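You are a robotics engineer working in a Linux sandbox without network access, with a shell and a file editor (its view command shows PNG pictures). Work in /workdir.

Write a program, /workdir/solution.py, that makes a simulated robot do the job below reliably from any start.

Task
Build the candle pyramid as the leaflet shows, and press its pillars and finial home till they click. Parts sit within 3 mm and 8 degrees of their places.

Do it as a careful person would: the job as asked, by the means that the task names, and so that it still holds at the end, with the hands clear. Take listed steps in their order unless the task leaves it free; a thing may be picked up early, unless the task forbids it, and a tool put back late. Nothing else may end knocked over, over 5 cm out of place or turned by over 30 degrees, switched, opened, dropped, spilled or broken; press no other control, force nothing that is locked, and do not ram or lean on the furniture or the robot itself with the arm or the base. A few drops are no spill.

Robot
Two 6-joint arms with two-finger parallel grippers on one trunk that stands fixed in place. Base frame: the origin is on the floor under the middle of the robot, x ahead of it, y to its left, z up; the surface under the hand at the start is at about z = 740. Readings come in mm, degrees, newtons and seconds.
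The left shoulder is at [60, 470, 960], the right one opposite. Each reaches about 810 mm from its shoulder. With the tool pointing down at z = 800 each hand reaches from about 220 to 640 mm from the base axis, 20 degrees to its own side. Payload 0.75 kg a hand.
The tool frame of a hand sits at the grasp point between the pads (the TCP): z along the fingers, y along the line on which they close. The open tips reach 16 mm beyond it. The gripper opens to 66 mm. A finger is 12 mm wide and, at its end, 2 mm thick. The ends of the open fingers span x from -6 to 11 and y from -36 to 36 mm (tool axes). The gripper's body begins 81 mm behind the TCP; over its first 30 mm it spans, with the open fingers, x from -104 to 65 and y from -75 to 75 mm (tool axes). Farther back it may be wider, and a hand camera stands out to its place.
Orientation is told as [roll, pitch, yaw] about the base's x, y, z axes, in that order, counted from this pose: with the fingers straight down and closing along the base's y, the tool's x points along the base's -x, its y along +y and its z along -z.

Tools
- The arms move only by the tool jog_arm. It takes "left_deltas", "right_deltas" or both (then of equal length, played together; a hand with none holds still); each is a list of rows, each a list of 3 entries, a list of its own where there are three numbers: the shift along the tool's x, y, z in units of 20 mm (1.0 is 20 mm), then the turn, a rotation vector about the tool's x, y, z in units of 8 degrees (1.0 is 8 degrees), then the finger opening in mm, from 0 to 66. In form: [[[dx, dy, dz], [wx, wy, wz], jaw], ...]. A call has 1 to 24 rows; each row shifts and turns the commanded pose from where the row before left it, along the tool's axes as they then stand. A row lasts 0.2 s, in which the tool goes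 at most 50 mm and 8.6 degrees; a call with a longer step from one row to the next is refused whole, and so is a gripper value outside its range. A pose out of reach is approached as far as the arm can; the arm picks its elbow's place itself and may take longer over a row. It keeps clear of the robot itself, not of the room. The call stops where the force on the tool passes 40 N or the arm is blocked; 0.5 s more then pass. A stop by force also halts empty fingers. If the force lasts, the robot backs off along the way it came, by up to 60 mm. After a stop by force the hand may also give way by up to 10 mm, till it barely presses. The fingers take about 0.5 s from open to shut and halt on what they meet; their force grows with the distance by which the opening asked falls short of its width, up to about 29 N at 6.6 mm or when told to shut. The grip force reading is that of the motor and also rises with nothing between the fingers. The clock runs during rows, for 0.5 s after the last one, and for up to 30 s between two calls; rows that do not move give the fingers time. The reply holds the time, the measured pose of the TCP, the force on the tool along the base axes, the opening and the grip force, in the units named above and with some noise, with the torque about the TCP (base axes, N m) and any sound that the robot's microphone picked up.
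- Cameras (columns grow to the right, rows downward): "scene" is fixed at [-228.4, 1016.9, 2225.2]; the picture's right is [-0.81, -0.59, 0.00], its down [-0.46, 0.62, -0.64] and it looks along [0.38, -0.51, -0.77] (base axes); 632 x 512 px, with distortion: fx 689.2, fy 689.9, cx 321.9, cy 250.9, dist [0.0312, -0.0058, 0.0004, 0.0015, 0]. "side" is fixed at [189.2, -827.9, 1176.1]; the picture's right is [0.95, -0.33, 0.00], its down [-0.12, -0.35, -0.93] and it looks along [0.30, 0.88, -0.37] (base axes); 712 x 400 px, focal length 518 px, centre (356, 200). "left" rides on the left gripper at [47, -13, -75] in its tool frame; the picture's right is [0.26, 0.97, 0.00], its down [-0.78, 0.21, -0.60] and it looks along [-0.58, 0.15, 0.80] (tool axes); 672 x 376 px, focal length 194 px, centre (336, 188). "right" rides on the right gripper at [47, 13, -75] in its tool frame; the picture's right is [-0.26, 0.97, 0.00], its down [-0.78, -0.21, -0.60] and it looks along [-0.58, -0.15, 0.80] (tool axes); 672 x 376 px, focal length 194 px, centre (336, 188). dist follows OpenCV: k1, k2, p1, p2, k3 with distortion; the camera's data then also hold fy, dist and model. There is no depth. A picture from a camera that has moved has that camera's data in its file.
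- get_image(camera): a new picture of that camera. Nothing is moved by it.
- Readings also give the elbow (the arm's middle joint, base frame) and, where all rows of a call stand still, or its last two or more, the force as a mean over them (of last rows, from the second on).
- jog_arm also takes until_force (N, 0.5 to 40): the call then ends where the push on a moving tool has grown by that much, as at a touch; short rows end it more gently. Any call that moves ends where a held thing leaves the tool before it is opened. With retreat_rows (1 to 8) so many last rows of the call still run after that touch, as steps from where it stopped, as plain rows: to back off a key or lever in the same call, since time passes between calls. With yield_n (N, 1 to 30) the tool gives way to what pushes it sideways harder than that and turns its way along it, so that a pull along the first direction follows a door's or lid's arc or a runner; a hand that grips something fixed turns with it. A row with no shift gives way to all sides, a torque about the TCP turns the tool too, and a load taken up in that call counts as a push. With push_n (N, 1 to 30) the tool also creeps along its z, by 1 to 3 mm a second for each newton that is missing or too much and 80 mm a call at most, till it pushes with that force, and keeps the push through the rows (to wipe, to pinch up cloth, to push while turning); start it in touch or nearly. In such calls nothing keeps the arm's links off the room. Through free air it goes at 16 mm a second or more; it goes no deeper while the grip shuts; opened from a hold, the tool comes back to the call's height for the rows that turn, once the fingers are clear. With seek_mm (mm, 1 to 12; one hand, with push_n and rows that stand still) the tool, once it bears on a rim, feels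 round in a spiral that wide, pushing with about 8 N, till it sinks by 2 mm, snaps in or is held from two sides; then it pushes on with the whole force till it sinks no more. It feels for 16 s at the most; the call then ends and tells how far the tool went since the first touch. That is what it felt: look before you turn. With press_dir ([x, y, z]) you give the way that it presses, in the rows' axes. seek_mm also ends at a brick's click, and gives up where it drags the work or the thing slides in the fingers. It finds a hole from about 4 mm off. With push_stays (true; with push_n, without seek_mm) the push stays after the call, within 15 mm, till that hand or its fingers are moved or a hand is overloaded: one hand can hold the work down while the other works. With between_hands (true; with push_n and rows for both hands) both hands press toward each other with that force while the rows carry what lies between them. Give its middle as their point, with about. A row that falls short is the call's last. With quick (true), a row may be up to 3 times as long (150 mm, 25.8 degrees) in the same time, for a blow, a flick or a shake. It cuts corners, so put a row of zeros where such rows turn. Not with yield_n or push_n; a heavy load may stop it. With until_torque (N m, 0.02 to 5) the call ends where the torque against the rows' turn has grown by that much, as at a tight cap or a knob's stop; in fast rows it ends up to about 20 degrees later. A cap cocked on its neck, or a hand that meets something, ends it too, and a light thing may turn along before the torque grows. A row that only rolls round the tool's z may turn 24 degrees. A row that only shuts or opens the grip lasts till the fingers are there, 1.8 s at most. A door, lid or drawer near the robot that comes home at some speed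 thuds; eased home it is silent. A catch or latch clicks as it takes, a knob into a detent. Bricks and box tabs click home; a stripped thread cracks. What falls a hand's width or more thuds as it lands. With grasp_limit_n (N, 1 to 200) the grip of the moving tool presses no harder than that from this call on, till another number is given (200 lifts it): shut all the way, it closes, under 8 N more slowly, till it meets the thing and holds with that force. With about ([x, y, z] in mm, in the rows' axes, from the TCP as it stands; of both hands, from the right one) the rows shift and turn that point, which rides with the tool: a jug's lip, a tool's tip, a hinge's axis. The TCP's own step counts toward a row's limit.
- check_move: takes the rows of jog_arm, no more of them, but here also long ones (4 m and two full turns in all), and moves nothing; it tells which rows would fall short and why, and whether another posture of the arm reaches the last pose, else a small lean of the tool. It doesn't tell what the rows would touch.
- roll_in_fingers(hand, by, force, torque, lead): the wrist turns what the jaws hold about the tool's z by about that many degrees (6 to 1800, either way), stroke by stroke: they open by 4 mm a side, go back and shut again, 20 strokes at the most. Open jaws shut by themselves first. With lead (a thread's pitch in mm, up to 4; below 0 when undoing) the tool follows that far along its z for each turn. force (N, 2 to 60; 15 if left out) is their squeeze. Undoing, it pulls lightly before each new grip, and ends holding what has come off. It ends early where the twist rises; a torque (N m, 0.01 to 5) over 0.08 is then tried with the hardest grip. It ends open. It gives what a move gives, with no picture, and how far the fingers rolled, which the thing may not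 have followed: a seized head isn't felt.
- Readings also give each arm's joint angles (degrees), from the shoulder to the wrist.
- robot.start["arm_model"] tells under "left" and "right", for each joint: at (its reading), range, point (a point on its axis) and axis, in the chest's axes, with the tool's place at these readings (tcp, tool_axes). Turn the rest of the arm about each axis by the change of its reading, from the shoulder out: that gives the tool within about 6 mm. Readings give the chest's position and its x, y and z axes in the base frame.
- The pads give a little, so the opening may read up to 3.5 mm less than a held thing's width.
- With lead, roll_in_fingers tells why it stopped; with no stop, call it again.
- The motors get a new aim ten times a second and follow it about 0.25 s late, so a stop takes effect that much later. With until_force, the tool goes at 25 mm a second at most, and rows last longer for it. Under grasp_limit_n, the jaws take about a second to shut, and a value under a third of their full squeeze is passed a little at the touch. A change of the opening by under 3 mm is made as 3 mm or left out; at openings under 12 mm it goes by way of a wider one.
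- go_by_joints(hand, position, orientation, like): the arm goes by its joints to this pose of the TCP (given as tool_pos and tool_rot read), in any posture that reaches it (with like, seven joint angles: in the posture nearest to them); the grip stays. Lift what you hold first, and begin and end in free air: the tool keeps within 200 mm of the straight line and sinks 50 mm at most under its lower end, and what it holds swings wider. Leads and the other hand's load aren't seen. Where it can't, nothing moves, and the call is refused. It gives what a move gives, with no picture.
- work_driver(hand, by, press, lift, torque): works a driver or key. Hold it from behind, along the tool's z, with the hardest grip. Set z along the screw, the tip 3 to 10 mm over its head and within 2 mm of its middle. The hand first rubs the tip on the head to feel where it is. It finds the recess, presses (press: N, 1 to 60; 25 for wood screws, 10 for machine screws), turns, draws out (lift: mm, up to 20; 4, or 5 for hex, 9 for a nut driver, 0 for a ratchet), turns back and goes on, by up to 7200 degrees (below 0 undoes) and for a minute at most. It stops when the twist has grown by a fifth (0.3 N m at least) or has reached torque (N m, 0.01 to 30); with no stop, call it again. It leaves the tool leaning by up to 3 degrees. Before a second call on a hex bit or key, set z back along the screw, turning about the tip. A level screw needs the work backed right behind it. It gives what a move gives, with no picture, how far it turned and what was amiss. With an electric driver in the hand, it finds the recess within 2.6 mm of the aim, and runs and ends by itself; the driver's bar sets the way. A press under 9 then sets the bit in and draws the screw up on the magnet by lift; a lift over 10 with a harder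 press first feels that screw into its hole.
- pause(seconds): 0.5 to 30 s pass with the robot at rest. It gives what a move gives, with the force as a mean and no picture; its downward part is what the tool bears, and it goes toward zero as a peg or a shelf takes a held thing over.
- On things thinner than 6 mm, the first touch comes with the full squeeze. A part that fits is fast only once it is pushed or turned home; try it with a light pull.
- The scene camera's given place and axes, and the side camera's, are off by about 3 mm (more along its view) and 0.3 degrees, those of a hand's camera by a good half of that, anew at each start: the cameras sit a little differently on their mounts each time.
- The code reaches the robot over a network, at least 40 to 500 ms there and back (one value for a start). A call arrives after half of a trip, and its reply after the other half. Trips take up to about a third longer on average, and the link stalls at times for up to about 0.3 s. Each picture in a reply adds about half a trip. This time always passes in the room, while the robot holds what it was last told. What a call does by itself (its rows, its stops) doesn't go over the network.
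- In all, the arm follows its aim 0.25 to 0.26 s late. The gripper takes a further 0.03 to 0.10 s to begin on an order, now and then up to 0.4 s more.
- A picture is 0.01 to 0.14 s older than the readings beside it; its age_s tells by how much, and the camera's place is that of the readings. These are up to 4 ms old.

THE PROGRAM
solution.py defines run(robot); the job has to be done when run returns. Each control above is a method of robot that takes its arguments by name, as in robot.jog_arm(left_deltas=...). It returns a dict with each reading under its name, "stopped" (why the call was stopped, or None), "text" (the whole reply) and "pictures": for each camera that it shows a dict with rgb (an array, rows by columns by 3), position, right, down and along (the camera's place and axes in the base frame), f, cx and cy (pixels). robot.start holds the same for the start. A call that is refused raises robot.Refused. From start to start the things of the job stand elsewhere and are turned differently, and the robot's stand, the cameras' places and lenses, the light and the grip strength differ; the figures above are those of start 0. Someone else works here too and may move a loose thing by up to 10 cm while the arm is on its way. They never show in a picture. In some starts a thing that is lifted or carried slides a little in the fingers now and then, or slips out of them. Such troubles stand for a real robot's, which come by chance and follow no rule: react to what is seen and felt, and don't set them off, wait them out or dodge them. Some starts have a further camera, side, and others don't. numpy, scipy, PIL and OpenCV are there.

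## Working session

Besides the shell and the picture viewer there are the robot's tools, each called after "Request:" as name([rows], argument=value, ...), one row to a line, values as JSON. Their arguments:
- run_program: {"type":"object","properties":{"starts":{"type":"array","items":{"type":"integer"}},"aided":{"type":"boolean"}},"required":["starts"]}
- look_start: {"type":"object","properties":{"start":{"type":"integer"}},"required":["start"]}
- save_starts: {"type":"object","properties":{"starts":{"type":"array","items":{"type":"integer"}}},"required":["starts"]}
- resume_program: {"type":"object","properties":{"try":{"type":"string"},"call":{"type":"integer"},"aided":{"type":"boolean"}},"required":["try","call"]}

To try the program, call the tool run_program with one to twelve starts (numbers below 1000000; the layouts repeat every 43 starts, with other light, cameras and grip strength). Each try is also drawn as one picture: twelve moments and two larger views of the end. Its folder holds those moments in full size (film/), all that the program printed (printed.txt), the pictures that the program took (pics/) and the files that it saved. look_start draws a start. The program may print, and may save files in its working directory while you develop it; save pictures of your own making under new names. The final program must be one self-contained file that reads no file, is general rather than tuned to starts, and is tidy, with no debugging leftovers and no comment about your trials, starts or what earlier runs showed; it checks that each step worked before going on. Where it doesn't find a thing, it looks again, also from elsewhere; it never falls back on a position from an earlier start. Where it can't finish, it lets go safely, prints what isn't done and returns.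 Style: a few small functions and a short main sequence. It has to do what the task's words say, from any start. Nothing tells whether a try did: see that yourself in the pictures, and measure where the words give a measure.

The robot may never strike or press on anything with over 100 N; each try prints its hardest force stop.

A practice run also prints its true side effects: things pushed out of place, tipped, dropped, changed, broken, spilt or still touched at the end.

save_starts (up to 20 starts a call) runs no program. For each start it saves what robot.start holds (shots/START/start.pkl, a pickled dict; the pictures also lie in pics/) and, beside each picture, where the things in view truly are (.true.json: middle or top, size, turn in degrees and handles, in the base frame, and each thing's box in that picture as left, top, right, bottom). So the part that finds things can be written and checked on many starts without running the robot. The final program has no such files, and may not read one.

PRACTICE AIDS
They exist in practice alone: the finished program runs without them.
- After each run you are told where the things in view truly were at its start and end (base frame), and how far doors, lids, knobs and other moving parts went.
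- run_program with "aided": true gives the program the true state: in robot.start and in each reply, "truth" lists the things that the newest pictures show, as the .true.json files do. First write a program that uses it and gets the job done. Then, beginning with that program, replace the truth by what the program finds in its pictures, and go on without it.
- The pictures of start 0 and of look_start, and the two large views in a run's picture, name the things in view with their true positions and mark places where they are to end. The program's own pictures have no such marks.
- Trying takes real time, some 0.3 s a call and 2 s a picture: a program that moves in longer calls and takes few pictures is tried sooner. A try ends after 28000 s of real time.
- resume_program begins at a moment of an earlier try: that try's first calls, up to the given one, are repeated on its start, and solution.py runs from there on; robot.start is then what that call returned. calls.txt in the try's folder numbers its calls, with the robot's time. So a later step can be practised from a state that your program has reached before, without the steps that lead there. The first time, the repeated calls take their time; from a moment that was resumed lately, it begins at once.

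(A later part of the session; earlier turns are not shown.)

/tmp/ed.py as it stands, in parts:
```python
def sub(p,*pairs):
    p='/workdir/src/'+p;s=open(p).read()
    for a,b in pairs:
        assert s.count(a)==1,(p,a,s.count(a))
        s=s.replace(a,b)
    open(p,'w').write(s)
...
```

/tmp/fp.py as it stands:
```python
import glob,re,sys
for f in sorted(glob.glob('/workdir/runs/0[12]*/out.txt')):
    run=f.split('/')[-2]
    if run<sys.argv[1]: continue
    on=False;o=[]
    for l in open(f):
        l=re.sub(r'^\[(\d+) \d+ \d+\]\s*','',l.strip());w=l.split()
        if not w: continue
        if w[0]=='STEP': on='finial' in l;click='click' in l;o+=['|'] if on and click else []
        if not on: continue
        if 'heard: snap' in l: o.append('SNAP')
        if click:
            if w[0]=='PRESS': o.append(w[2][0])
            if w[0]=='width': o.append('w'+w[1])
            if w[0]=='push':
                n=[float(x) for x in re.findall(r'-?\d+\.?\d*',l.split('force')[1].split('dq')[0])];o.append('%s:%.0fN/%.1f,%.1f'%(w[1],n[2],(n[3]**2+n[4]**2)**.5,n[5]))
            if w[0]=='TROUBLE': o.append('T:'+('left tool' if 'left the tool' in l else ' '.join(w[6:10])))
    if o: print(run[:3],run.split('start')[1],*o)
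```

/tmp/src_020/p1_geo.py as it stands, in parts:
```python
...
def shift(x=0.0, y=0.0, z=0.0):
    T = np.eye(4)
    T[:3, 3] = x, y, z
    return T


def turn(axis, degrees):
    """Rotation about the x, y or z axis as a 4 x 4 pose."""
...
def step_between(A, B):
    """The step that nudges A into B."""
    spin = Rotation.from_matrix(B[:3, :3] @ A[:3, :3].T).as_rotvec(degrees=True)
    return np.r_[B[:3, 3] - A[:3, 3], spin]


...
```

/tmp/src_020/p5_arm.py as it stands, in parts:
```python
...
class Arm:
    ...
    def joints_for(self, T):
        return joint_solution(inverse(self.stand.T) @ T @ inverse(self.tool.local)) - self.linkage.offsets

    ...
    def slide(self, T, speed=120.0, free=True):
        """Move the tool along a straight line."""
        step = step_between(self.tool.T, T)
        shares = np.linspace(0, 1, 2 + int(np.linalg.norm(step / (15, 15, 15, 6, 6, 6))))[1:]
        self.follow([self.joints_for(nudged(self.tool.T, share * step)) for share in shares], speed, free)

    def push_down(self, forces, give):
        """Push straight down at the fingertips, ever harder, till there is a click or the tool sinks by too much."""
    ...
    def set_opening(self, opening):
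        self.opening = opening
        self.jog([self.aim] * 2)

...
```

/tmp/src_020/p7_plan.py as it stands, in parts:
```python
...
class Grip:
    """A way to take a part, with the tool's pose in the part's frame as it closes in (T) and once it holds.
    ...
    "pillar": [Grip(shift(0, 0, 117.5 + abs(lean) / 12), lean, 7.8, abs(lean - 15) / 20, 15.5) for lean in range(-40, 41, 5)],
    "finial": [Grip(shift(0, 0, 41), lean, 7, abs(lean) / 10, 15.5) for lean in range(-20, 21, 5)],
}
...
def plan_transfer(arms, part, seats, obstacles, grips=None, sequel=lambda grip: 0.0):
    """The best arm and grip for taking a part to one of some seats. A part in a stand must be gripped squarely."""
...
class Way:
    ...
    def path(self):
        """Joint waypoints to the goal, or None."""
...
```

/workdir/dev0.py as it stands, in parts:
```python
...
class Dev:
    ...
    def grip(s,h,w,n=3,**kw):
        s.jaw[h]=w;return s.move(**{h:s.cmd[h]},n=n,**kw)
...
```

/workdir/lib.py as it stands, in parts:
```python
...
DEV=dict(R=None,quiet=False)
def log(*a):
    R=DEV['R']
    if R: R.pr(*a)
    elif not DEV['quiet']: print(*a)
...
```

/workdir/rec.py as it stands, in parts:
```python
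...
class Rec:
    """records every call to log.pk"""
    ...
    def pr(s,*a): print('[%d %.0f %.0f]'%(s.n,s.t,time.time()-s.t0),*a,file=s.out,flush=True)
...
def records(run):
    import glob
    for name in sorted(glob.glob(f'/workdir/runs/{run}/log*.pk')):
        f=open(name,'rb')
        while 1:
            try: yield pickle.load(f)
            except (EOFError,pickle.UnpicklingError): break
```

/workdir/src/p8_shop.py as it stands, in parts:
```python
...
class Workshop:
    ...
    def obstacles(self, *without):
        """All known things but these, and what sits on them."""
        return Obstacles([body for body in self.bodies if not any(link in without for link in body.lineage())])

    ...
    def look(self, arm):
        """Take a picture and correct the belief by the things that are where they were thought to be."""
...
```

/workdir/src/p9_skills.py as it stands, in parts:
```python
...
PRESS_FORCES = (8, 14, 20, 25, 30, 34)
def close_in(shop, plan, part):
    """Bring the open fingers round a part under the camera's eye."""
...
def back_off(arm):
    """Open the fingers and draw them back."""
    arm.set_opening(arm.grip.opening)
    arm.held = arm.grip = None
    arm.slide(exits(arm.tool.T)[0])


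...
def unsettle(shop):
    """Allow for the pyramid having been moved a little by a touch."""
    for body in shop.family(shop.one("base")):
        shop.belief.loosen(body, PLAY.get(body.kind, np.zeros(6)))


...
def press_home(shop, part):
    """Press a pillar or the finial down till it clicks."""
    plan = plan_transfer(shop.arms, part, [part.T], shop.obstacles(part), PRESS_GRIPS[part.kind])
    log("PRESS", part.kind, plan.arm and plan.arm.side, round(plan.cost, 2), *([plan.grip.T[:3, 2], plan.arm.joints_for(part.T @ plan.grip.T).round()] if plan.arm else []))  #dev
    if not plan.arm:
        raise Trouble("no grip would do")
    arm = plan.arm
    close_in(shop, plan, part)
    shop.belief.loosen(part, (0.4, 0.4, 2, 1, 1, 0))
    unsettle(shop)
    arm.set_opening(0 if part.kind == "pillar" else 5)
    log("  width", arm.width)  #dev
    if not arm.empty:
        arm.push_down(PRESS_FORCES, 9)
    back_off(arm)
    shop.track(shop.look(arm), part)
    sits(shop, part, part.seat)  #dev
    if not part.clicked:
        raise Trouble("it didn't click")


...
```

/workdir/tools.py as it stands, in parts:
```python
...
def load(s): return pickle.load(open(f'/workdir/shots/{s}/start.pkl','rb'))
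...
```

```bash
cd /workdir; ls runs/021_start439/pics runs/022_start439/pics runs/022_start439/film; cat /tmp/raw.py; cat /tmp/sh.py
```

```text
runs/021_start439/pics:
736_left.json
736_left.png
738_left.json
738_left.png
740_left.json
740_left.png
743_left.json
743_left.png

runs/022_start439/film:
00_1146s.png
01_1146s.png
02_1146s.png
03_1146s.png
04_1146s.png
05_1146s.png
06_1193s.png
07_1193s.png
08_1193s.png
09_1193s.png
10_1193s.png
11_1193s.png

runs/022_start439/pics:
737_left.json
737_left.png
739_left.json
739_left.png
741_left.json
741_left.png
749_left.json
749_left.png
751_left.json
751_left.png
760_left.json
760_left.png
import sys; sys.path.insert(0,'/workdir')
import cv2,numpy as np
from rec import records
run=sys.argv[1];calls=eval(sys.argv[2]);k,(y0,y1,x0,x1),cols=eval(sys.argv[3])
ims=[]
for r in records(run):
    if r['name']=='get_image' and r['n'] in calls:
        (h,p),=r['reply']['pictures'].items();im=cv2.resize(np.ascontiguousarray(p['rgb'][y0:y1,x0:x1,::-1]),None,fx=k,fy=k,interpolation=cv2.INTER_CUBIC)
        cv2.putText(im,'%s %d'%(h,r['n']),(5,20),0,.7,(0,255,255),2);ims.append(im)
while len(ims)%cols: ims.append(0*ims[0])
cv2.imwrite('/workdir/v/a.png',np.vstack([np.hstack(ims[i:i+cols]) for i in range(0,len(ims),cols)]))
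import sys;sys.path.insert(0,'/workdir')
from vt import *
from rec import records
import pickle,time,lib
def each_look(run,want=None):
    pic=None
    for r in records(run):
        if r['name']=='get_image': pic=list(r['reply']['pictures'].values())[0]
        if r['name']=='note' and r['what']=='look' and (want is None or r['n'] in want):
            v=View(pic,r['gain']);v.T=r['T'];v.note=r;v.bodies=[Body(k,T) for k,T,_,_ in r['bodies']];v.sc=[s for _,_,s,_ in r['bodies']];v.n=r['n']
            yield v
        if want and r.get('n',0)>max(want): return
def looks(run,want=None): return {v.n:v for v in each_look(run,want)}
def draw(v,k=2,box=None,gamma=.7,label=''):
    want=[i for i,s in enumerate(v.sc) if s is not None and 'finger' not in v.bodies[i].kind];E=Edges(v,v.bodies,want)
    tr=soft_match(*E.evidence(v),np.zeros(len(E.uv)),.8)[1]
    im=overlay(v,E,k,box,np.clip(tr*1.5,0,1),gamma);cv2.putText(im,label,(5,20),0,.7,(0,255,255),2);return im
def show(items,k=1.6,box=(40,376,100,572),n=2,name='a'):
    got={run:looks(run,{c for r,c in items if r==run}) for run in {r for r,_ in items}}
    cv2.imwrite(f'/workdir/v/{name}.png',grid([draw(got[run][c],k,box,label=f'{run.split("start")[1]} {c}') for run,c in items if c in got[run]],n))
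if __name__=='__main__':
    run=sys.argv[1];show([(f'{run}_start{s}',c) for s,c in eval(sys.argv[2])],*eval(sys.argv[3]) if len(sys.argv)>3 else ())
```

```bash
cd /workdir; python3 /tmp/raw.py 021_start439 "[2,4,7]" "(3,(120,330,230,440),3)"; cp v/a.png v/b.png; python3 /tmp/raw.py 022_start439 "[4,12,14,23]" "(2,(60,376,180,500),2)"
```

```text
(no output)
```

View /workdir/v/b.png

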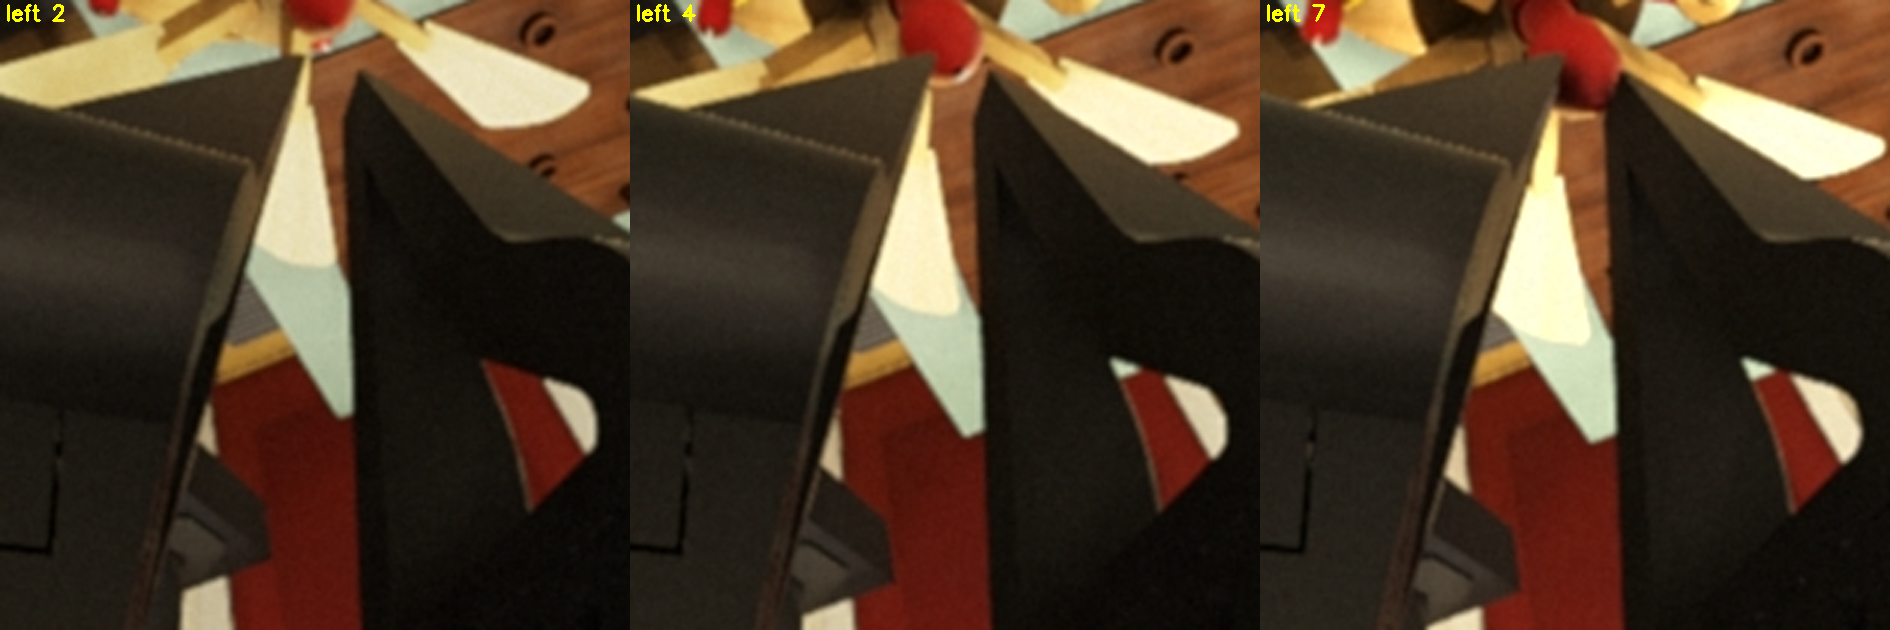

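View /workdir/v/a.png

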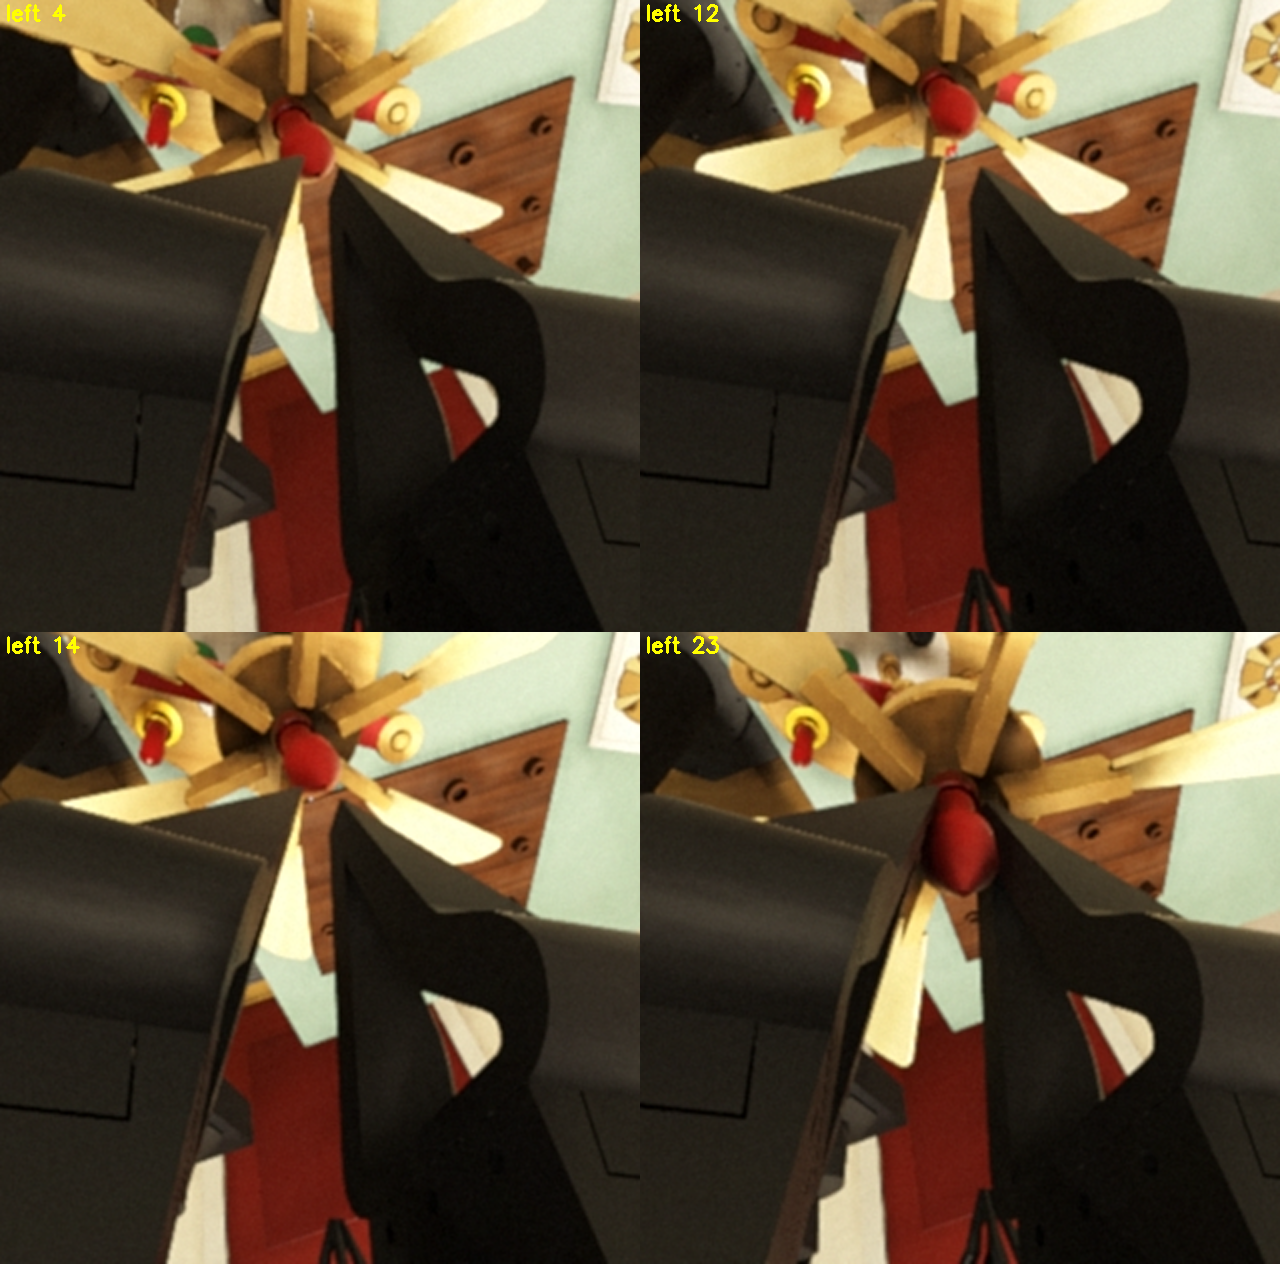

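```bash
cd /workdir; sed -e "s/o.append('%s:%.0fN\/%.1f,%.1f'%(w\[1\],n\[2\],(n\[3\]\*\*2+n\[4\]\*\*2)\*\*.5,n\[5\]))/o.append('%s:%.0fN\/%.1f,%.1f w%s'%(w[1],n[2],(n[3]**2+n[4]**2)**.5,n[5],w[-1]))/" -e "s/o.append(w\[2\]\[0\])/o.append(w[2][0]+l.split('[')[1].split(']')[0] if '[' in l else 'N')/" /tmp/fp.py > /tmp/fp2.py; python3 /tmp/fp2.py 014 | cut -c1-420; python3 - <<'EOF'
import sys; sys.path.insert(0,'/workdir')
from rec import records
for r in records('022_start439'):
    if r['name']=='jog_arm': p=r['reply'];print(r['n'],len(r['args']['left_deltas']),r['args']['left_deltas'][-1][2],p['left_tool_pos'],p['left_width'],p['left_grasp_force'],p['left_contact_force'])
EOF
```

```text
015 260 | l-0.15  0.09 -0.98 SNAP T:left tool | l-0.15  0.09 -0.98 T:left tool | l-0.16  0.07 -0.98 T:left tool
015 269 | l 0.34 -0.   -0.94 T:it isn't where it | l 0.04  0.17 -0.98 T:left tool | N T:no grip would do
015 276 | r 0.42  0.05 -0.91 w5.3 8:-0N/7.3,-18.9 w5.3 T:it didn't click | r 0.2  -0.17 -0.97 SNAP w6.2 8:16N/2.7,-1.3 w6.8 14:20N/3.1,-2.3 w7.4 20:26N/2.9,-2.5 w7.4 25:27N/3.1,-2.5 w7.4 30:38N/2.1,-2.9 w7.4 T:stopped in row 4
015 285 | r-0.05 -0.25 -0.97 SNAP T:left tool | r-0.   -0.26 -0.97 w6.1 8:13N/2.8,-1.8 w6.1 14:22N/2.2,-2.3 w6.1 20:29N/1.8,-2.5 w6.1 25:35N/1.2,-2.8 w6.1 T:stopped in row 4 | r-0.   -0.26 -0.97 T:left tool
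015 293 | l-0.05 -0.17 -0.98 SNAP w5.4 8:12N/2.6,-2.5 w7.0 14:24N/1.6,-3.3 w6.7 20:31N/1.4,-3.6 w6.7 25:38N/1.5,-3.7 w6.7 T:stopped in row 2
018 309 |
018 326 | l 0.12 -0.13 -0.98 SNAP w6.6
019 389 | l 0.09  0.01 -1.   w5.1 8:12N/3.2,-2.9 w6.6 SNAP T:left tool
019 396 SNAP
019 398 | l 0.15 -0.09 -0.98 SNAP w6.3 T:left tool
019 401 | l 0.06 -0.07 -1.   T:it isn't where it | l 0.   -0.09 -1.   w4.8 8:13N/2.8,-2.9 w6.4 14:23N/1.5,-4.3 w6.9 20:31N/1.0,-4.6 w7.1 25:33N/1.9,-4.8 w7.4 SNAP 30:36N/2.3,-5.5 w7.6 T:left tool
019 414 | r 0.05 -0.25 -0.97 w5.6 8:1N/5.1,-15.9 w6.2 T:it didn't click | r-0.07 -0.25 -0.97 w13.7 8:15N/2.3,-0.7 w13.4 14:19N/3.0,-0.7 w13.4 20:32N/2.7,-1.0 w13.4 25:31N/4.1,-1.4 w13.4 30:38N/3.9,-1.5 w13.4 SNAP 34:30N/6.0,-18.8 w14.3
019 417 SNAP
019 422 | l-0.  0. -1. SNAP T:left tool
019 428 | l-0.09 -0.01 -1.   w5.4 8:11N/2.4,-2.5 w7.0 SNAP 14:21N/1.7,-4.3 w7.1 T:left tool
020 430 | l-0.08 -0.04 -1.   w14.3 8:12N/1.8,-0.6 w14.3 14:18N/1.4,-2.9 w14.3 20:20N/2.7,-13.9 w14.3 T:it didn't click | l-0.05 -0.07 -1.   w6.5 8:14N/1.1,-0.6 w6.5 14:18N/1.8,-1.4 w7.1 SNAP 20:28N/1.1,-3.2 w7.6
020 432 | l-0.08  0.03 -1.   SNAP T:left tool
020 433 | l 0.01 -0.09 -1.   SNAP T:left tool
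020 434 | l 0. -0. -1. T:it isn't where it | l 0. -0. -1. T:it isn't where it | l 0. -0. -1. T:it isn't where it
020 435 | l 0.03 -0.17 -0.98 SNAP w7.0
020 436 | r-0.25  0.07 -0.97 T:left tool | r-0.25 -0.06 -0.97 SNAP T:left tool
020 437 SNAP
020 438 | r 0.08  0.04 -1.   T:it isn't where it | r 0.09  0.   -1.   w5.0 8:13N/2.0,-2.2 w6.0 SNAP 14:22N/2.0,-4.0 w6.1 T:left tool
020 439 | l-0.18 -0.18 -0.97 T:left tool | l-0.09 -0.24 -0.97 w5.9 8:1N/5.0,-13.9 w5.9 T:it didn't click | l-0.25 -0.07 -0.97 T:left tool
020 441 SNAP
1 15 9.0 [399.9, 24.9, 1008.8] 8.8 0.0 [3.4, -5.5, 1.6]
3 3 9.0 [405.7, 23.0, 992.2] 8.8 0.0 [0.2, -1.2, 1.4]
5 3 9.0 [408.9, 21.1, 977.6] 9.1 0.3 [0.6, -1.5, 4.4]
6 4 9.0 [409.4, 20.3, 976.8] 9.4 1.9 [4.0, -4.4, 7.3]
7 5 9.0 [407.4, 23.5, 973.8] 10.8 7.8 [-1.3, 1.6, 14.3]
8 3 9.0 [407.7, 23.2, 974.4] 10.8 7.2 [1.0, -1.3, 2.7]
9 2 20.0 [407.6, 23.2, 974.5] 20.6 0.1 [2.7, -4.0, 1.7]
10 3 20.0 [401.3, 28.0, 1008.0] 20.6 0.0 [0.1, 0.3, -2.4]
11 2 9.0 [397.7, 20.0, 1010.2] 9.4 0.0 [-3.5, 5.9, -2.1]
13 3 9.0 [402.3, 18.1, 991.5] 9.4 0.0 [1.1, -0.3, 2.2]
15 3 9.0 [405.9, 16.2, 976.9] 9.4 0.1 [0.0, -0.2, 2.8]
16 4 9.0 [406.0, 16.1, 976.5] 7.7 10.9 [0.8, -1.5, 5.4]
17 5 9.0 [403.8, 18.9, 970.4] 13.6 21.4 [3.3, -3.5, 14.9]
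18 6 9.0 [402.2, 22.4, 947.4] 11.9 12.9 [-0.2, -0.9, 17.6]
19 3 9.0 [402.0, 22.1, 947.8] 11.5 12.9 [-0.4, 0.2, 4.2]
20 2 20.0 [402.2, 21.9, 948.8] 12.9 0.0 [1.4, -1.1, 0.3]
21 3 20.0 [396.4, 25.6, 981.8] 13.3 0.1 [0.7, -0.9, -2.5]
22 2 9.0 [403.3, 28.1, 1010.6] 11.9 13.2 [3.7, -4.3, -0.2]
```

```bash
cd /workdir; cat > dev20.py <<'EOF'
import sys; sys.path.insert(0,'/workdir')
import lib
from lib import *
from rec import Rec
import traceback,time,pickle
def press(shop,part,grips,dx,dy,arms=None):
    plan=plan_transfer(arms or shop.arms,part,[part.T],shop.obstacles(part),grips)
    arm=plan.arm
    log('PRESS',dx,dy,arm and arm.side,round(plan.cost,2),*([plan.grip.T[:3,2],(part.T@plan.grip.T)[:3,1],arm.joints_for(part.T@plan.grip.T).round()] if arm else []))
    plan=plan._replace(grip=plan.grip.but(T=plan.grip.T@shift(dx,dy,0)))
    try:
        close_in(shop,plan,part);arm.failures.clear()
        unsettle(shop)
        start=arm.tool.T
        arm.slide(shift(0,0,-8)@start,40,free=False)
        log('  touch',step_between(start,arm.tool.T),arm.force,arm.width)
        shop.look(arm)
        part.clicked=False
        arm.push_down((10,22),6)
    except Trouble as t: log('TROUBLE',t)
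    with contextlib.suppress(Trouble):
        arm.opening=10;arm.slide(shift(0,0,35)@arm.tool.T,90,free=False)
    arm.grip=None
def run(robot):
    R=DEV['R']=Rec(robot)
    shop=pickle.load(open('/workdir/runs/020_start439/ck679.pkl','rb'))
    for a in shop.arms:a.robot=R
    part=shop.one('finial')
    try:
        rolled=[Grip(shift(0,0,47)@turn('x',roll),0,5,abs(roll)/15,15.5,spare=0) for roll in (-20,-14,-8,8,14,20)]
        for dx,dy in ((-3,0),(3,0),(0,1.5),(0,-1.5)): press(shop,part,rolled,dx,dy)
    except Exception: R.pr(traceback.format_exc())
    print('ok',R.t)
EOF
cp dev20.py solution.py
```

```text
(no output)
```

Request:
resume_program(try="020_start439", call=679)

```text
start 439: the program ran to its end; ended at 1234 s after 46 calls; force stops 0; side effects: none; picture: runs/023_start439/film.png
truly, at the start (base frame, mm): pyramid base middle [553.0, 52.0, 755.0], turned 51.0 degrees; turntable middle [440.0, -175.0, 769.0], turned -92.0 degrees; wooden fir middle [391.0, -352.0, 776.0], turned -147.0 degrees; toadstool middle [511.0, -357.0, 770.0], turned -1.0 degrees; snowman middle [431.0, -276.0, 774.0], turned 78.0 degrees; pyramid candle middle [561.0, -144.0, 782.0], turned -92.0 degrees; pyramid candle middle [559.0, -206.0, 782.0], turned -92.0 degrees; pyramid candle middle [557.0, -268.0, 782.0], turned -92.0 degrees; pyramid candle middle [555.0, -330.0, 782.0], turned -92.0 degrees; brass spindle middle [637.0, -336.0, 817.0], turned -92.0 degrees; yoke middle [571.0, 315.0, 761.0], turned 8.0 degrees; rotor hub middle [383.0, 292.0, 762.0], turned -152.0 degrees; vane middle [378.0, 394.0, 766.0], turned -82.0 degrees; vane middle [425.0, 401.0, 766.0], turned -82.0 degrees; vane middle [473.0, 407.0, 766.0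], turned -82.0 degrees; vane middle [520.0, 414.0, 766.0], turned -82.0 degrees
truly, at the end (base frame, mm): pyramid base middle [409.0, 23.0, 755.0], turned -33.0 degrees; turntable middle [409.0, 23.0, 777.0], turned -23.0 degrees; wooden fir middle [380.0, 32.0, 807.0], turned -54.0 degrees; toadstool middle [415.0, -8.0, 800.0], turned 87.0 degrees; snowman middle [432.0, 43.0, 804.0], turned 155.0 degrees; pyramid candle middle [399.0, 100.0, 790.0], turned -52.0 degrees; pyramid candle middle [334.0, 0.0, 790.0], turned -68.0 degrees; pyramid candle middle [418.0, -55.0, 790.0], turned -50.0 degrees; pyramid candle middle [483.0, 46.0, 790.0], turned -23.0 degrees; brass spindle middle [409.0, 23.0, 846.0], turned -40.0 degrees; yoke middle [409.0, 23.0, 875.0], turned -33.0 degrees; rotor hub middle [410.0, 22.0, 914.0], turned -53.0 degrees; vane middle [386.0, -33.0, 923.0], turned -113.0 degrees; vane middle [469.0, 30.0, 923.0], turned 7.0 degrees; vane middle [350.0, 15.0, 923.0], turned -173.0 degrees; vane middle [446.0, -26.0, 923.0], turned -53.0 degrees
ok 1234.0
```

```bash
cd /workdir; cut -c1-230 runs/023_start439/out.txt | grep -v "moved?\|doubted"; python3 - <<'EOF'
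import sys; sys.path.insert(0,'/workdir')
from rec import records
for r in records('023_start439'):
    if r['name']=='jog_arm': p=r['reply'];print(r['n'],len(r['args']['left_deltas']),r['args']['left_deltas'][-1][2],p['left_tool_pos'],p['left_width'],p['left_grasp_force'],p['left_contact_force'])
EOF
```

```text
[0 1146 0] PRESS -3 0 left 2.26 [-0.12 -0.21 -0.97] [ 0.81 -0.54  0.23] [-55.  36.  53.   8.  79.  65.]
[2 1151 19]   near finial (58, 0.2915858862466933) [  8.74  -4.16 -34.46   0.06   0.14   0.1 ]
[4 1154 30]   near finial (63, 0.2504471604948137) [  3.83  -1.85 -15.89  -0.16   0.07   0.39]
[5 1157 41]   close [ 1.01 -0.94 -0.7   0.2  -0.11 -0.18]
[6 1158 59]   touch [ 0.38 -0.46 -0.08 -0.7  -0.4   0.06] [ 3.3 -4.6  6.8] 5.2
[8 1163 110]   push 10 bend [-0.    1.24  0.88 -0.13  0.73 -0.  ] force [ 1.  -2.  16.1] moved [-1.01  2.82 -2.04  0.78  0.41  0.02] dq [0.04 0.01 0.26 0.1  0.6  0.08] 6.6
[9 1165 129] >> None heard: snap
[9 1165 129]   push 22 bend [-0.    2.73  1.93 -0.28  1.61 -0.  ] force [ 1.3 -1.3 30.5] moved [-1.51  3.41 -3.72  1.    0.61 -0.17] dq [0.06 0.07 0.04 0.01 1.04 0.33] 7.0
[11 1168 166] PRESS 3 0 left 2.41 [-0.17 -0.17 -0.97] [ 0.66 -0.72  0.22] [-54.  36.  52.   4.  79.  81.]
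[13 1170 174]   near finial (59, 0.34455989750081006) [  4.36  -4.72 -33.27  -0.56  -0.29  -0.39]
[15 1174 187]   near finial (56, 0.5148032553863645) [  2.97  -5.72 -13.9    0.11  -0.36  -0.38]
[16 1177 200]   close [-0.26  0.09  0.31 -0.33  0.    0.1 ]
[17 1179 215]   touch [ 1.11 -2.1  -0.38 -0.77 -0.51  0.01] [ 0.4 -2.8 11.6] 4.5
[19 1183 249]   push 10 bend [-0.    1.23  0.92  0.1   0.99 -0.  ] force [-1.4  2.3 15.5] moved [-2.47  2.76 -0.05  0.54  0.56 -0.04] dq [ 0.02 -0.28  0.33 -0.1   0.73  0.02] 5.2
[20 1185 264]   push 22 bend [-0.    2.71  2.02  0.23  2.17 -0.  ] force [ 2.2  0.2 29.6] moved [-3.    3.65 -0.37  0.82  0.7  -0.08] dq [ 0.02 -0.28  0.32 -0.03  1.04  0.02] 5.9
[22 1188 292] PRESS 0 1.5 left 2.18 [-0.12 -0.21 -0.97] [ 0.83 -0.51  0.24] [-53.  35.  55.   3.  75.  67.]
[24 1190 299]   near finial (58, 0.5140568700217615) [  3.45  -5.56 -34.31  -0.98  -1.04  -0.57]
[26 1194 313]   near finial (63, 0.41681408144552584) [  2.98  -2.91 -13.97  -0.44  -0.45   0.35]
[27 1198 331]   close [ 0.6  -1.32  1.16  0.28  0.09 -0.37]
[28 1200 347]   close [ 0.63 -0.41  1.02  0.11  0.18  0.07]
[29 1202 365]   touch [ 1.39 -2.23 -0.38 -1.13 -0.73  0.07] [ 2.7 -1.3 13.1] 4.9
[31 1206 418]   push 10 bend [-0.    1.25  0.92 -0.01  0.98 -0.  ] force [-0.1  1.4 17.5] moved [-1.03  2.03 -0.39  0.43  0.24 -0.01] dq [ 0.02 -0.15  0.22  0.06  0.42  0.02] 4.2
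[32 1208 439]   push 22 bend [-0.    2.74  2.02 -0.02  2.16 -0.  ] force [ 1.  -1.2 31.6] moved [-2.6   3.2  -0.77  0.82  0.69 -0.18] dq [ 0.03 -0.14  0.09 -0.12  1.12  0.23] 3.5
[34 1211 471] PRESS 0 -1.5 left 2.13 [-0.06 -0.23 -0.97] [ 0.94 -0.26  0.24] [-55.  36.  54.   8.  77.  48.]
[36 1213 481]   near finial (59, 0.3431080549228101) [  5.87  -4.5  -34.2    0.07  -0.91  -0.09]
[38 1217 499]   near finial (61, 0.4491561699630629) [  4.69  -2.25 -14.86  -0.1   -0.53  -0.65]
[39 1220 513]   close [ 0.38 -2.31  0.1   0.5   0.28 -0.22]
[40 1222 532]   close [-0.22 -0.24  1.12  0.02  0.24  0.28]
[41 1224 557]   touch [ 1.64 -1.24 -2.38 -0.49 -0.71  0.02] [ 0.7 -1.2 10.9] 5.2
[43 1228 608]   push 10 bend [-0.    1.23  0.9  -0.2   0.89  0.  ] force [ 1.3 -0.9 17.6] moved [-0.5   1.81  0.21  0.34  0.26  0.06] dq [ 0.07 -0.07 -0.   -0.05  0.51  0.08] 4.5
[44 1230 628]   push 22 bend [-0.    2.72  1.99 -0.44  1.96  0.  ] force [ 1.8 -2.5 31.3] moved [-1.98  3.52 -0.15  0.81  0.46  0.22] dq [-0.01 -0.2   0.24  0.11  0.92 -0.12] 4.5
1 15 5.0 [397.0, 20.3, 1014.4] 4.9 0.0 [0.2, -0.3, -1.3]
3 3 5.0 [401.8, 18.0, 996.5] 4.9 0.0 [0.3, -1.2, 1.4]
5 3 5.0 [405.4, 14.8, 979.8] 5.2 1.5 [1.2, -4.6, 6.2]
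6 4 5.0 [405.7, 14.3, 979.7] 5.2 1.9 [3.3, -4.6, 6.8]
8 5 5.0 [404.1, 17.1, 977.5] 6.6 4.7 [1.0, -2.0, 16.1]
9 5 5.0 [403.6, 17.7, 975.8] 7.0 23.1 [1.3, -1.3, 30.5]
10 4 5.0 [403.7, 17.8, 978.2] 5.6 4.0 [-1.1, 2.8, 0.2]
11 4 10.0 [402.8, 18.0, 1013.1] 10.1 0.0 [-4.6, 7.1, -1.7]
12 4 5.0 [405.9, 26.9, 1013.0] 4.5 0.1 [6.5, -8.5, 2.0]
14 3 5.0 [406.2, 31.5, 992.4] 4.5 0.1 [4.0, -5.8, 1.1]
16 5 5.0 [408.7, 26.2, 978.7] 4.5 0.3 [-3.8, 4.1, 1.0]
17 3 5.0 [409.7, 24.0, 978.3] 4.5 1.0 [0.4, -2.8, 11.6]
19 4 5.0 [407.0, 26.9, 977.9] 5.2 2.6 [-1.4, 2.3, 15.5]
20 5 5.0 [406.5, 27.8, 977.6] 5.9 3.9 [2.2, 0.2, 29.6]
21 4 5.0 [406.5, 27.9, 978.4] 4.5 0.8 [-2.0, 2.2, -0.2]
22 5 10.0 [407.0, 28.2, 1012.4] 10.5 0.0 [-4.3, 5.5, -2.0]
23 3 5.0 [406.3, 25.0, 1014.1] 4.9 0.1 [-3.6, 5.7, -1.4]
25 3 5.0 [406.0, 22.0, 993.9] 4.9 0.1 [5.0, -6.7, 1.2]
27 5 5.0 [408.7, 18.3, 981.5] 4.9 0.1 [0.7, -1.1, 3.2]
28 3 5.0 [408.0, 18.7, 981.1] 4.9 0.1 [3.2, -5.5, 5.8]
29 4 5.0 [409.3, 16.3, 980.7] 4.9 0.0 [2.7, -1.3, 13.1]
31 4 5.0 [408.0, 18.4, 980.2] 4.2 0.0 [-0.1, 1.4, 17.5]
32 5 5.0 [406.5, 19.6, 979.8] 3.5 0.0 [1.0, -1.2, 31.6]
33 4 5.0 [406.1, 19.4, 980.8] 4.9 0.1 [-1.9, 2.4, 1.5]
34 5 10.0 [406.1, 19.8, 1015.3] 9.8 0.1 [-4.4, 5.4, -2.2]
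35 4 5.0 [400.5, 22.2, 1014.0] 5.6 0.0 [-3.9, 5.0, -2.1]
37 3 5.0 [399.0, 20.4, 995.3] 5.6 0.1 [4.7, -8.1, 1.0]
39 5 5.0 [404.9, 17.1, 980.3] 5.6 0.2 [2.4, -3.2, 7.6]
40 3 5.0 [403.0, 18.4, 980.6] 5.6 0.7 [2.9, -4.2, 4.7]
41 4 5.0 [404.6, 17.0, 978.3] 5.2 21.2 [0.7, -1.2, 10.9]
43 5 5.0 [403.7, 19.2, 978.5] 4.5 20.1 [1.3, -0.9, 17.6]
44 5 5.0 [402.3, 20.9, 978.2] 4.5 19.6 [1.8, -2.5, 31.3]
45 4 5.0 [402.3, 20.8, 981.5] 5.9 0.1 [0.1, 1.2, -1.0]
46 5 10.0 [402.3, 21.5, 1015.1] 10.1 0.0 [-3.4, 6.2, -2.4]
```

```bash
cd /workdir; cat /tmp/ed.py; python3 - <<'EOF'
import sys; sys.path.insert(0,'/tmp')
from ed import *
sub('p7_plan.py',('''    "finial": [Grip(shift(0, 0, 41), lean, 7, abs(lean) / 10, 15.5) for lean in range(-20, 21, 5)],''',
'''    "finial": [Grip(shift(0, 0, 49) @ turn("x", roll), 0, 5, abs(roll) / 15, 15.5, spare=0) for roll in (-20, -14, -8, 8, 14, 20)],'''))
sub('p9_skills.py',('''    arm.set_opening(arm.grip.opening)
''','''    arm.set_opening(np.clip(arm.width + 5, arm.grip.opening, 66))
'''),
('''    """Press a pillar or the finial down till it clicks."""''','''    """Press a pillar down by its shoulders, or the finial by its point between the fingertips, till it clicks."""'''),
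('''    arm.set_opening(0 if part.kind == "pillar" else 5)
    log("  width", arm.width)  #dev
    if not arm.empty:
        arm.push_down(PRESS_FORCES, 9)
''','''    below = shift(0, 0, -10) @ arm.tool.T
    if part.kind == "pillar":
        arm.set_opening(0)
    else:
        arm.slide(below, 40, free=False)
    log("  width", arm.width, arm.tool.T[2, 3] - below[2, 3])  #dev
    if not arm.empty and arm.tool.T[2, 3] > below[2, 3] + 1:
        arm.push_down(PRESS_FORCES, 9)
'''))
EOF
for s in 433 431; do echo == $s; W=130 /tmp/lf 020 $s 300 1200 "STEP vane\|TROUBLE\|rotor\|turns\|PASS\|PLAN vane\|onward\|GIVING" | tail -70; done
```

```text
def sub(p,*pairs):
    p='/workdir/src/'+p;s=open(p).read()
    for a,b in pairs:
        assert s.count(a)==1,(p,a,s.count(a))
        s=s.replace(a,b)
    open(p,'w').write(s)
def between(p,a,b,new):
    p='/workdir/src/'+p;s=open(p).read();i=s.index(a);j=s.index(b,i) if b else len(s)
    open(p,'w').write(s[:i]+new+s[j:])
== 433
500 PASS 250 inf None
500 PLAN vane left 2.56 [10. -0. 12.5] [0.1 0. -0.99] [1. 25. 113. -8. 42. 98.]
534 STEP vane 6
534 PASS 250 inf None
534 PLAN vane left 8.8 [9.5 0.8 13.8] [-0. 0.45 -0.89] [-22. 48. 72. -12. 45. 11.]
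534 turns 6.8 {}
534 PASS 1586 5.63 ('left', 29, array([9.5, 0.8, 13.8]), array([0.01, -0.13, -0.99]), 1.5)
534 turns 9.0 {30: 3.7, -30: 3.5, 60: 3.5, -60: 3.4}
534 rotor -60.0 1.8361632106665082
545 STEP vane 6
545 PASS 250 inf None
545 PLAN vane None inf
545 turns 9.0 {60: 9.8, 90: 10.4, -150: 11.3, 180: 11.9}
545 rotor 60.0 2.0385101636756153
555 STEP vane 6
555 PASS 250 inf None
555 PLAN vane left 8.88 [9.5 0.8 13.8] [-0. 0.45 -0.89] [-22. 48. 72. -12. 45. 11.]
555 turns 6.9 {}
555 PASS 1586 5.63 ('left', 29, array([9.5, 0.8, 13.8]), array([0.01, -0.13, -0.99]), 1.5)
555 turns 9.0 {30: 3.6, -30: 3.5, 60: 5.9, -60: 3.4}
555 rotor -60.0 2.2985845573262327
565 STEP vane 6
565 PASS 250 inf None
565 PLAN vane None inf
565 turns 9.0 {60: 9.8, 90: 10.4, -150: 11.3, 180: 12.0}
565 rotor 60.0 2.9850202090576974
577 STEP vane 6
577 PASS 250 inf None
577 PLAN vane left 8.97 [9.5 0.8 13.8] [-0. 0.45 -0.89] [-22. 48. 72. -12. 45. 11.]
577 turns 7.0 {}
577 PASS 1586 5.63 ('left', 29, array([9.5, 0.8, 13.8]), array([0.01, -0.13, -0.99]), 1.5)
577 turns 9.0 {30: 4.1, -30: 3.1, 60: 5.9, -60: 5.8}
577 rotor -30.0 2.3097696360187747
588 STEP vane 6
588 PASS 250 inf None
588 PLAN vane None inf
588 turns 9.0 {30: 9.3, 60: 9.9, 180: 11.9}
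588 rotor 30.0 3.123742098331917
599 STEP vane 6
599 PASS 250 inf None
599 PLAN vane left 9.22 [9.5 0.8 13.8] [-0. 0.45 -0.89] [-22. 48. 72. -12. 45. 11.]
599 turns 7.2 {}
599 PASS 1586 5.63 ('left', 29, array([9.5, 0.8, 13.8]), array([0.01, -0.13, -0.99]), 1.5)
608 onward right 0.03 (1.6, array([66. , -4.65, 7.21]), array([-0.21, 0.76, 0.62]), 15.140149516201244)
620 onward left 4.27 (5, array([10. , 0. , 12.5]), array([-0.03, 0. , -1.]), 25.0)
638 TROUBLE vane 6 its place has moved
639 STEP vane 6
641 TROUBLE vane 6 its place has moved
642 STEP vane 6
644 TROUBLE vane 6 its place has moved
645 STEP vane 6
652 TROUBLE vane 6 it didn't stay where it was put
658 STEP vane 6
658 PASS 250 1.34 ('left', 1.6, array([66. , -4.65, 7.21]), array([0.15, 0.73, -0.67]), 3)
658 PLAN vane None inf
658 turns 9.0 {}
658 PASS 1586 3.14 ('left', 1.6, array([66. , -4.65, 7.21]), array([0.15, 0.73, -0.67]), 3)
658 turns 9.0 {30: 8.2, 60: 6.1, 90: 7.6, -90: 4.8, -150: 5.8}
658 rotor -60.0 1.9349516164955733
668 STEP vane 6
668 PASS 250 1.34 ('left', 1.6, array([66. , -4.65, 7.21]), array([0.15, 0.73, -0.67]), 3)
668 PLAN vane None inf
668 turns 9.0 {}
668 PASS 1586 3.14 ('left', 1.6, array([66. , -4.65, 7.21]), array([0.15, 0.73, -0.67]), 3)
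668 turns 9.0 {-30: 3.5, 90: 7.4, -90: 5.2}
668 rotor -30.0 1.7320052598720774
672 TROUBLE vane 6 out of reach
674 STEP vane 6
674 GIVING UP vane 6
721 TROUBLE the click of finial 1 stopped in row 2 (left hand): the held thing left the tool; the commanded pose is now the measur
== 431
362 PLAN vane left 3.13 [10. -0. 12.5] [0.56 0. -0.83] [1. 52. 68. -40. 68. 106.]
387 STEP vane 2
387 PASS 250 15.25 ('left', 10, array([-0., 0., -9.]), array([0.25, -0.51, -0.83]), 3)
387 PLAN vane left 5.22 [9.5 0.8 13.8] [0. 0.71 -0.71] [-23. 36. 105. 13. 67. 26.]
408 STEP vane 3
408 PASS 250 inf None
408 PLAN vane None inf
408 turns 9.0 {60: 6.7, -60: 4.4, 90: 7.1, -90: 4.4, 120: 7.6, -120: 5.0}
408 rotor -60.0 inf
408 rotor 60.0 3.581051482736817
419 STEP vane 3
419 PASS 250 inf None
419 PLAN vane left 6.0 [9.5 0.8 13.8] [0. 0.54 -0.84] [-13. 42. 86. 22. 25. -38.]
443 STEP vane 4
443 PASS 250 inf None
443 PLAN vane None inf
443 turns 9.0 {60: 8.5, 90: 8.3, 120: 8.8, 150: 10.1}
443 rotor 60.0 3.366342117941098
446 TROUBLE vane 4 it isn't where it was
448 STEP vane 4
448 PASS 250 inf None
448 PLAN vane None inf
448 turns 9.0 {30: 8.5, 60: 8.0, 90: 8.4, -90: 9.6, 120: 8.8, 150: 9.7, -150: 10.4}
448 rotor 60.0 5.153668463922237
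462 STEP vane 4
462 PASS 250 inf None
462 PLAN vane left 6.99 [9.5 0.8 13.8] [-0. 0.45 -0.89] [-16. 31. 107. 27. 22. -45.]
473 TROUBLE vane 4 the hub isn't where it was
479 STEP vane 4
479 turns 9.0 {30: 5.3, 60: 2.7}
479 rotor 60.0 1.808433914052875
490 TROUBLE vane 4 out of reach
491 STEP vane 4
491 turns 9.0 {-90: 8.9, -150: 4.1}
491 rotor -60.0 1.7484105306452
494 TROUBLE vane 4 it isn't where it was
499 STEP vane 4
507 STEP vane 4
507 PASS 250 inf None
507 PLAN vane left 10.33 [9.5 0.8 13.8] [-0. 0.45 -0.89] [6. 37. 91. -5. 53. -0.]
507 turns 8.3 {-60: 6.5, -90: 6.9, -120: 7.6, -150: 8.4}
507 rotor -60.0 2.2145155202517905
518 STEP vane 4
518 PASS 250 inf None
518 PLAN vane left 12.03 [9.5 0.8 13.8] [0. 0.45 -0.89] [-19. 25. 119. 42. 18. 118.]
518 turns 9.0 {-90: 7.4, -120: 7.5, 150: 10.3, -150: 8.0, 180: 8.6}
518 rotor -60.0 3.410532652033278
530 STEP vane 4
530 PASS 250 inf None
530 PLAN vane left 9.79 [9.5 0.8 13.8] [-0. 0.45 -0.89] [6. 37. 91. -5. 53. -0.]
530 turns 7.8 {-30: 6.3, -60: 6.5, -90: 7.0, -120: 7.6}
530 rotor -30.0 2.23581521733206
542 STEP vane 4
542 PASS 250 inf None
542 PLAN vane left 7.47 [9.5 0.8 13.8] [-0. 0.71 -0.71] [6. 30. 109. -7. 25. 1.]
542 turns 5.5 {-60: 6.5}
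542 rotor -60.0 2.4704955490850304
552 STEP vane 4
552 PASS 250 inf None
552 PLAN vane left 5.41 [9.5 0.8 13.8] [-0. 0.63 -0.78] [6. 32. 104. -6. 34. 1.]
555 TROUBLE vane 4 it isn't where it was
561 STEP vane 4
561 GIVING UP vane 4
585 TROUBLE finial 1 stopped in row 3 (left hand): the force on the tool passed its limit at 47 N (the readings are from after the
620 TROUBLE finial 1 the hub isn't where it was
627 TROUBLE finial 1 the hub isn't where it was
634 TROUBLE finial 1 the hub isn't where it was
657 TROUBLE finial 1 the hub isn't where it was
664 TROUBLE finial 1 the hub isn't where it was
671 TROUBLE finial 1 the hub isn't where it was
```

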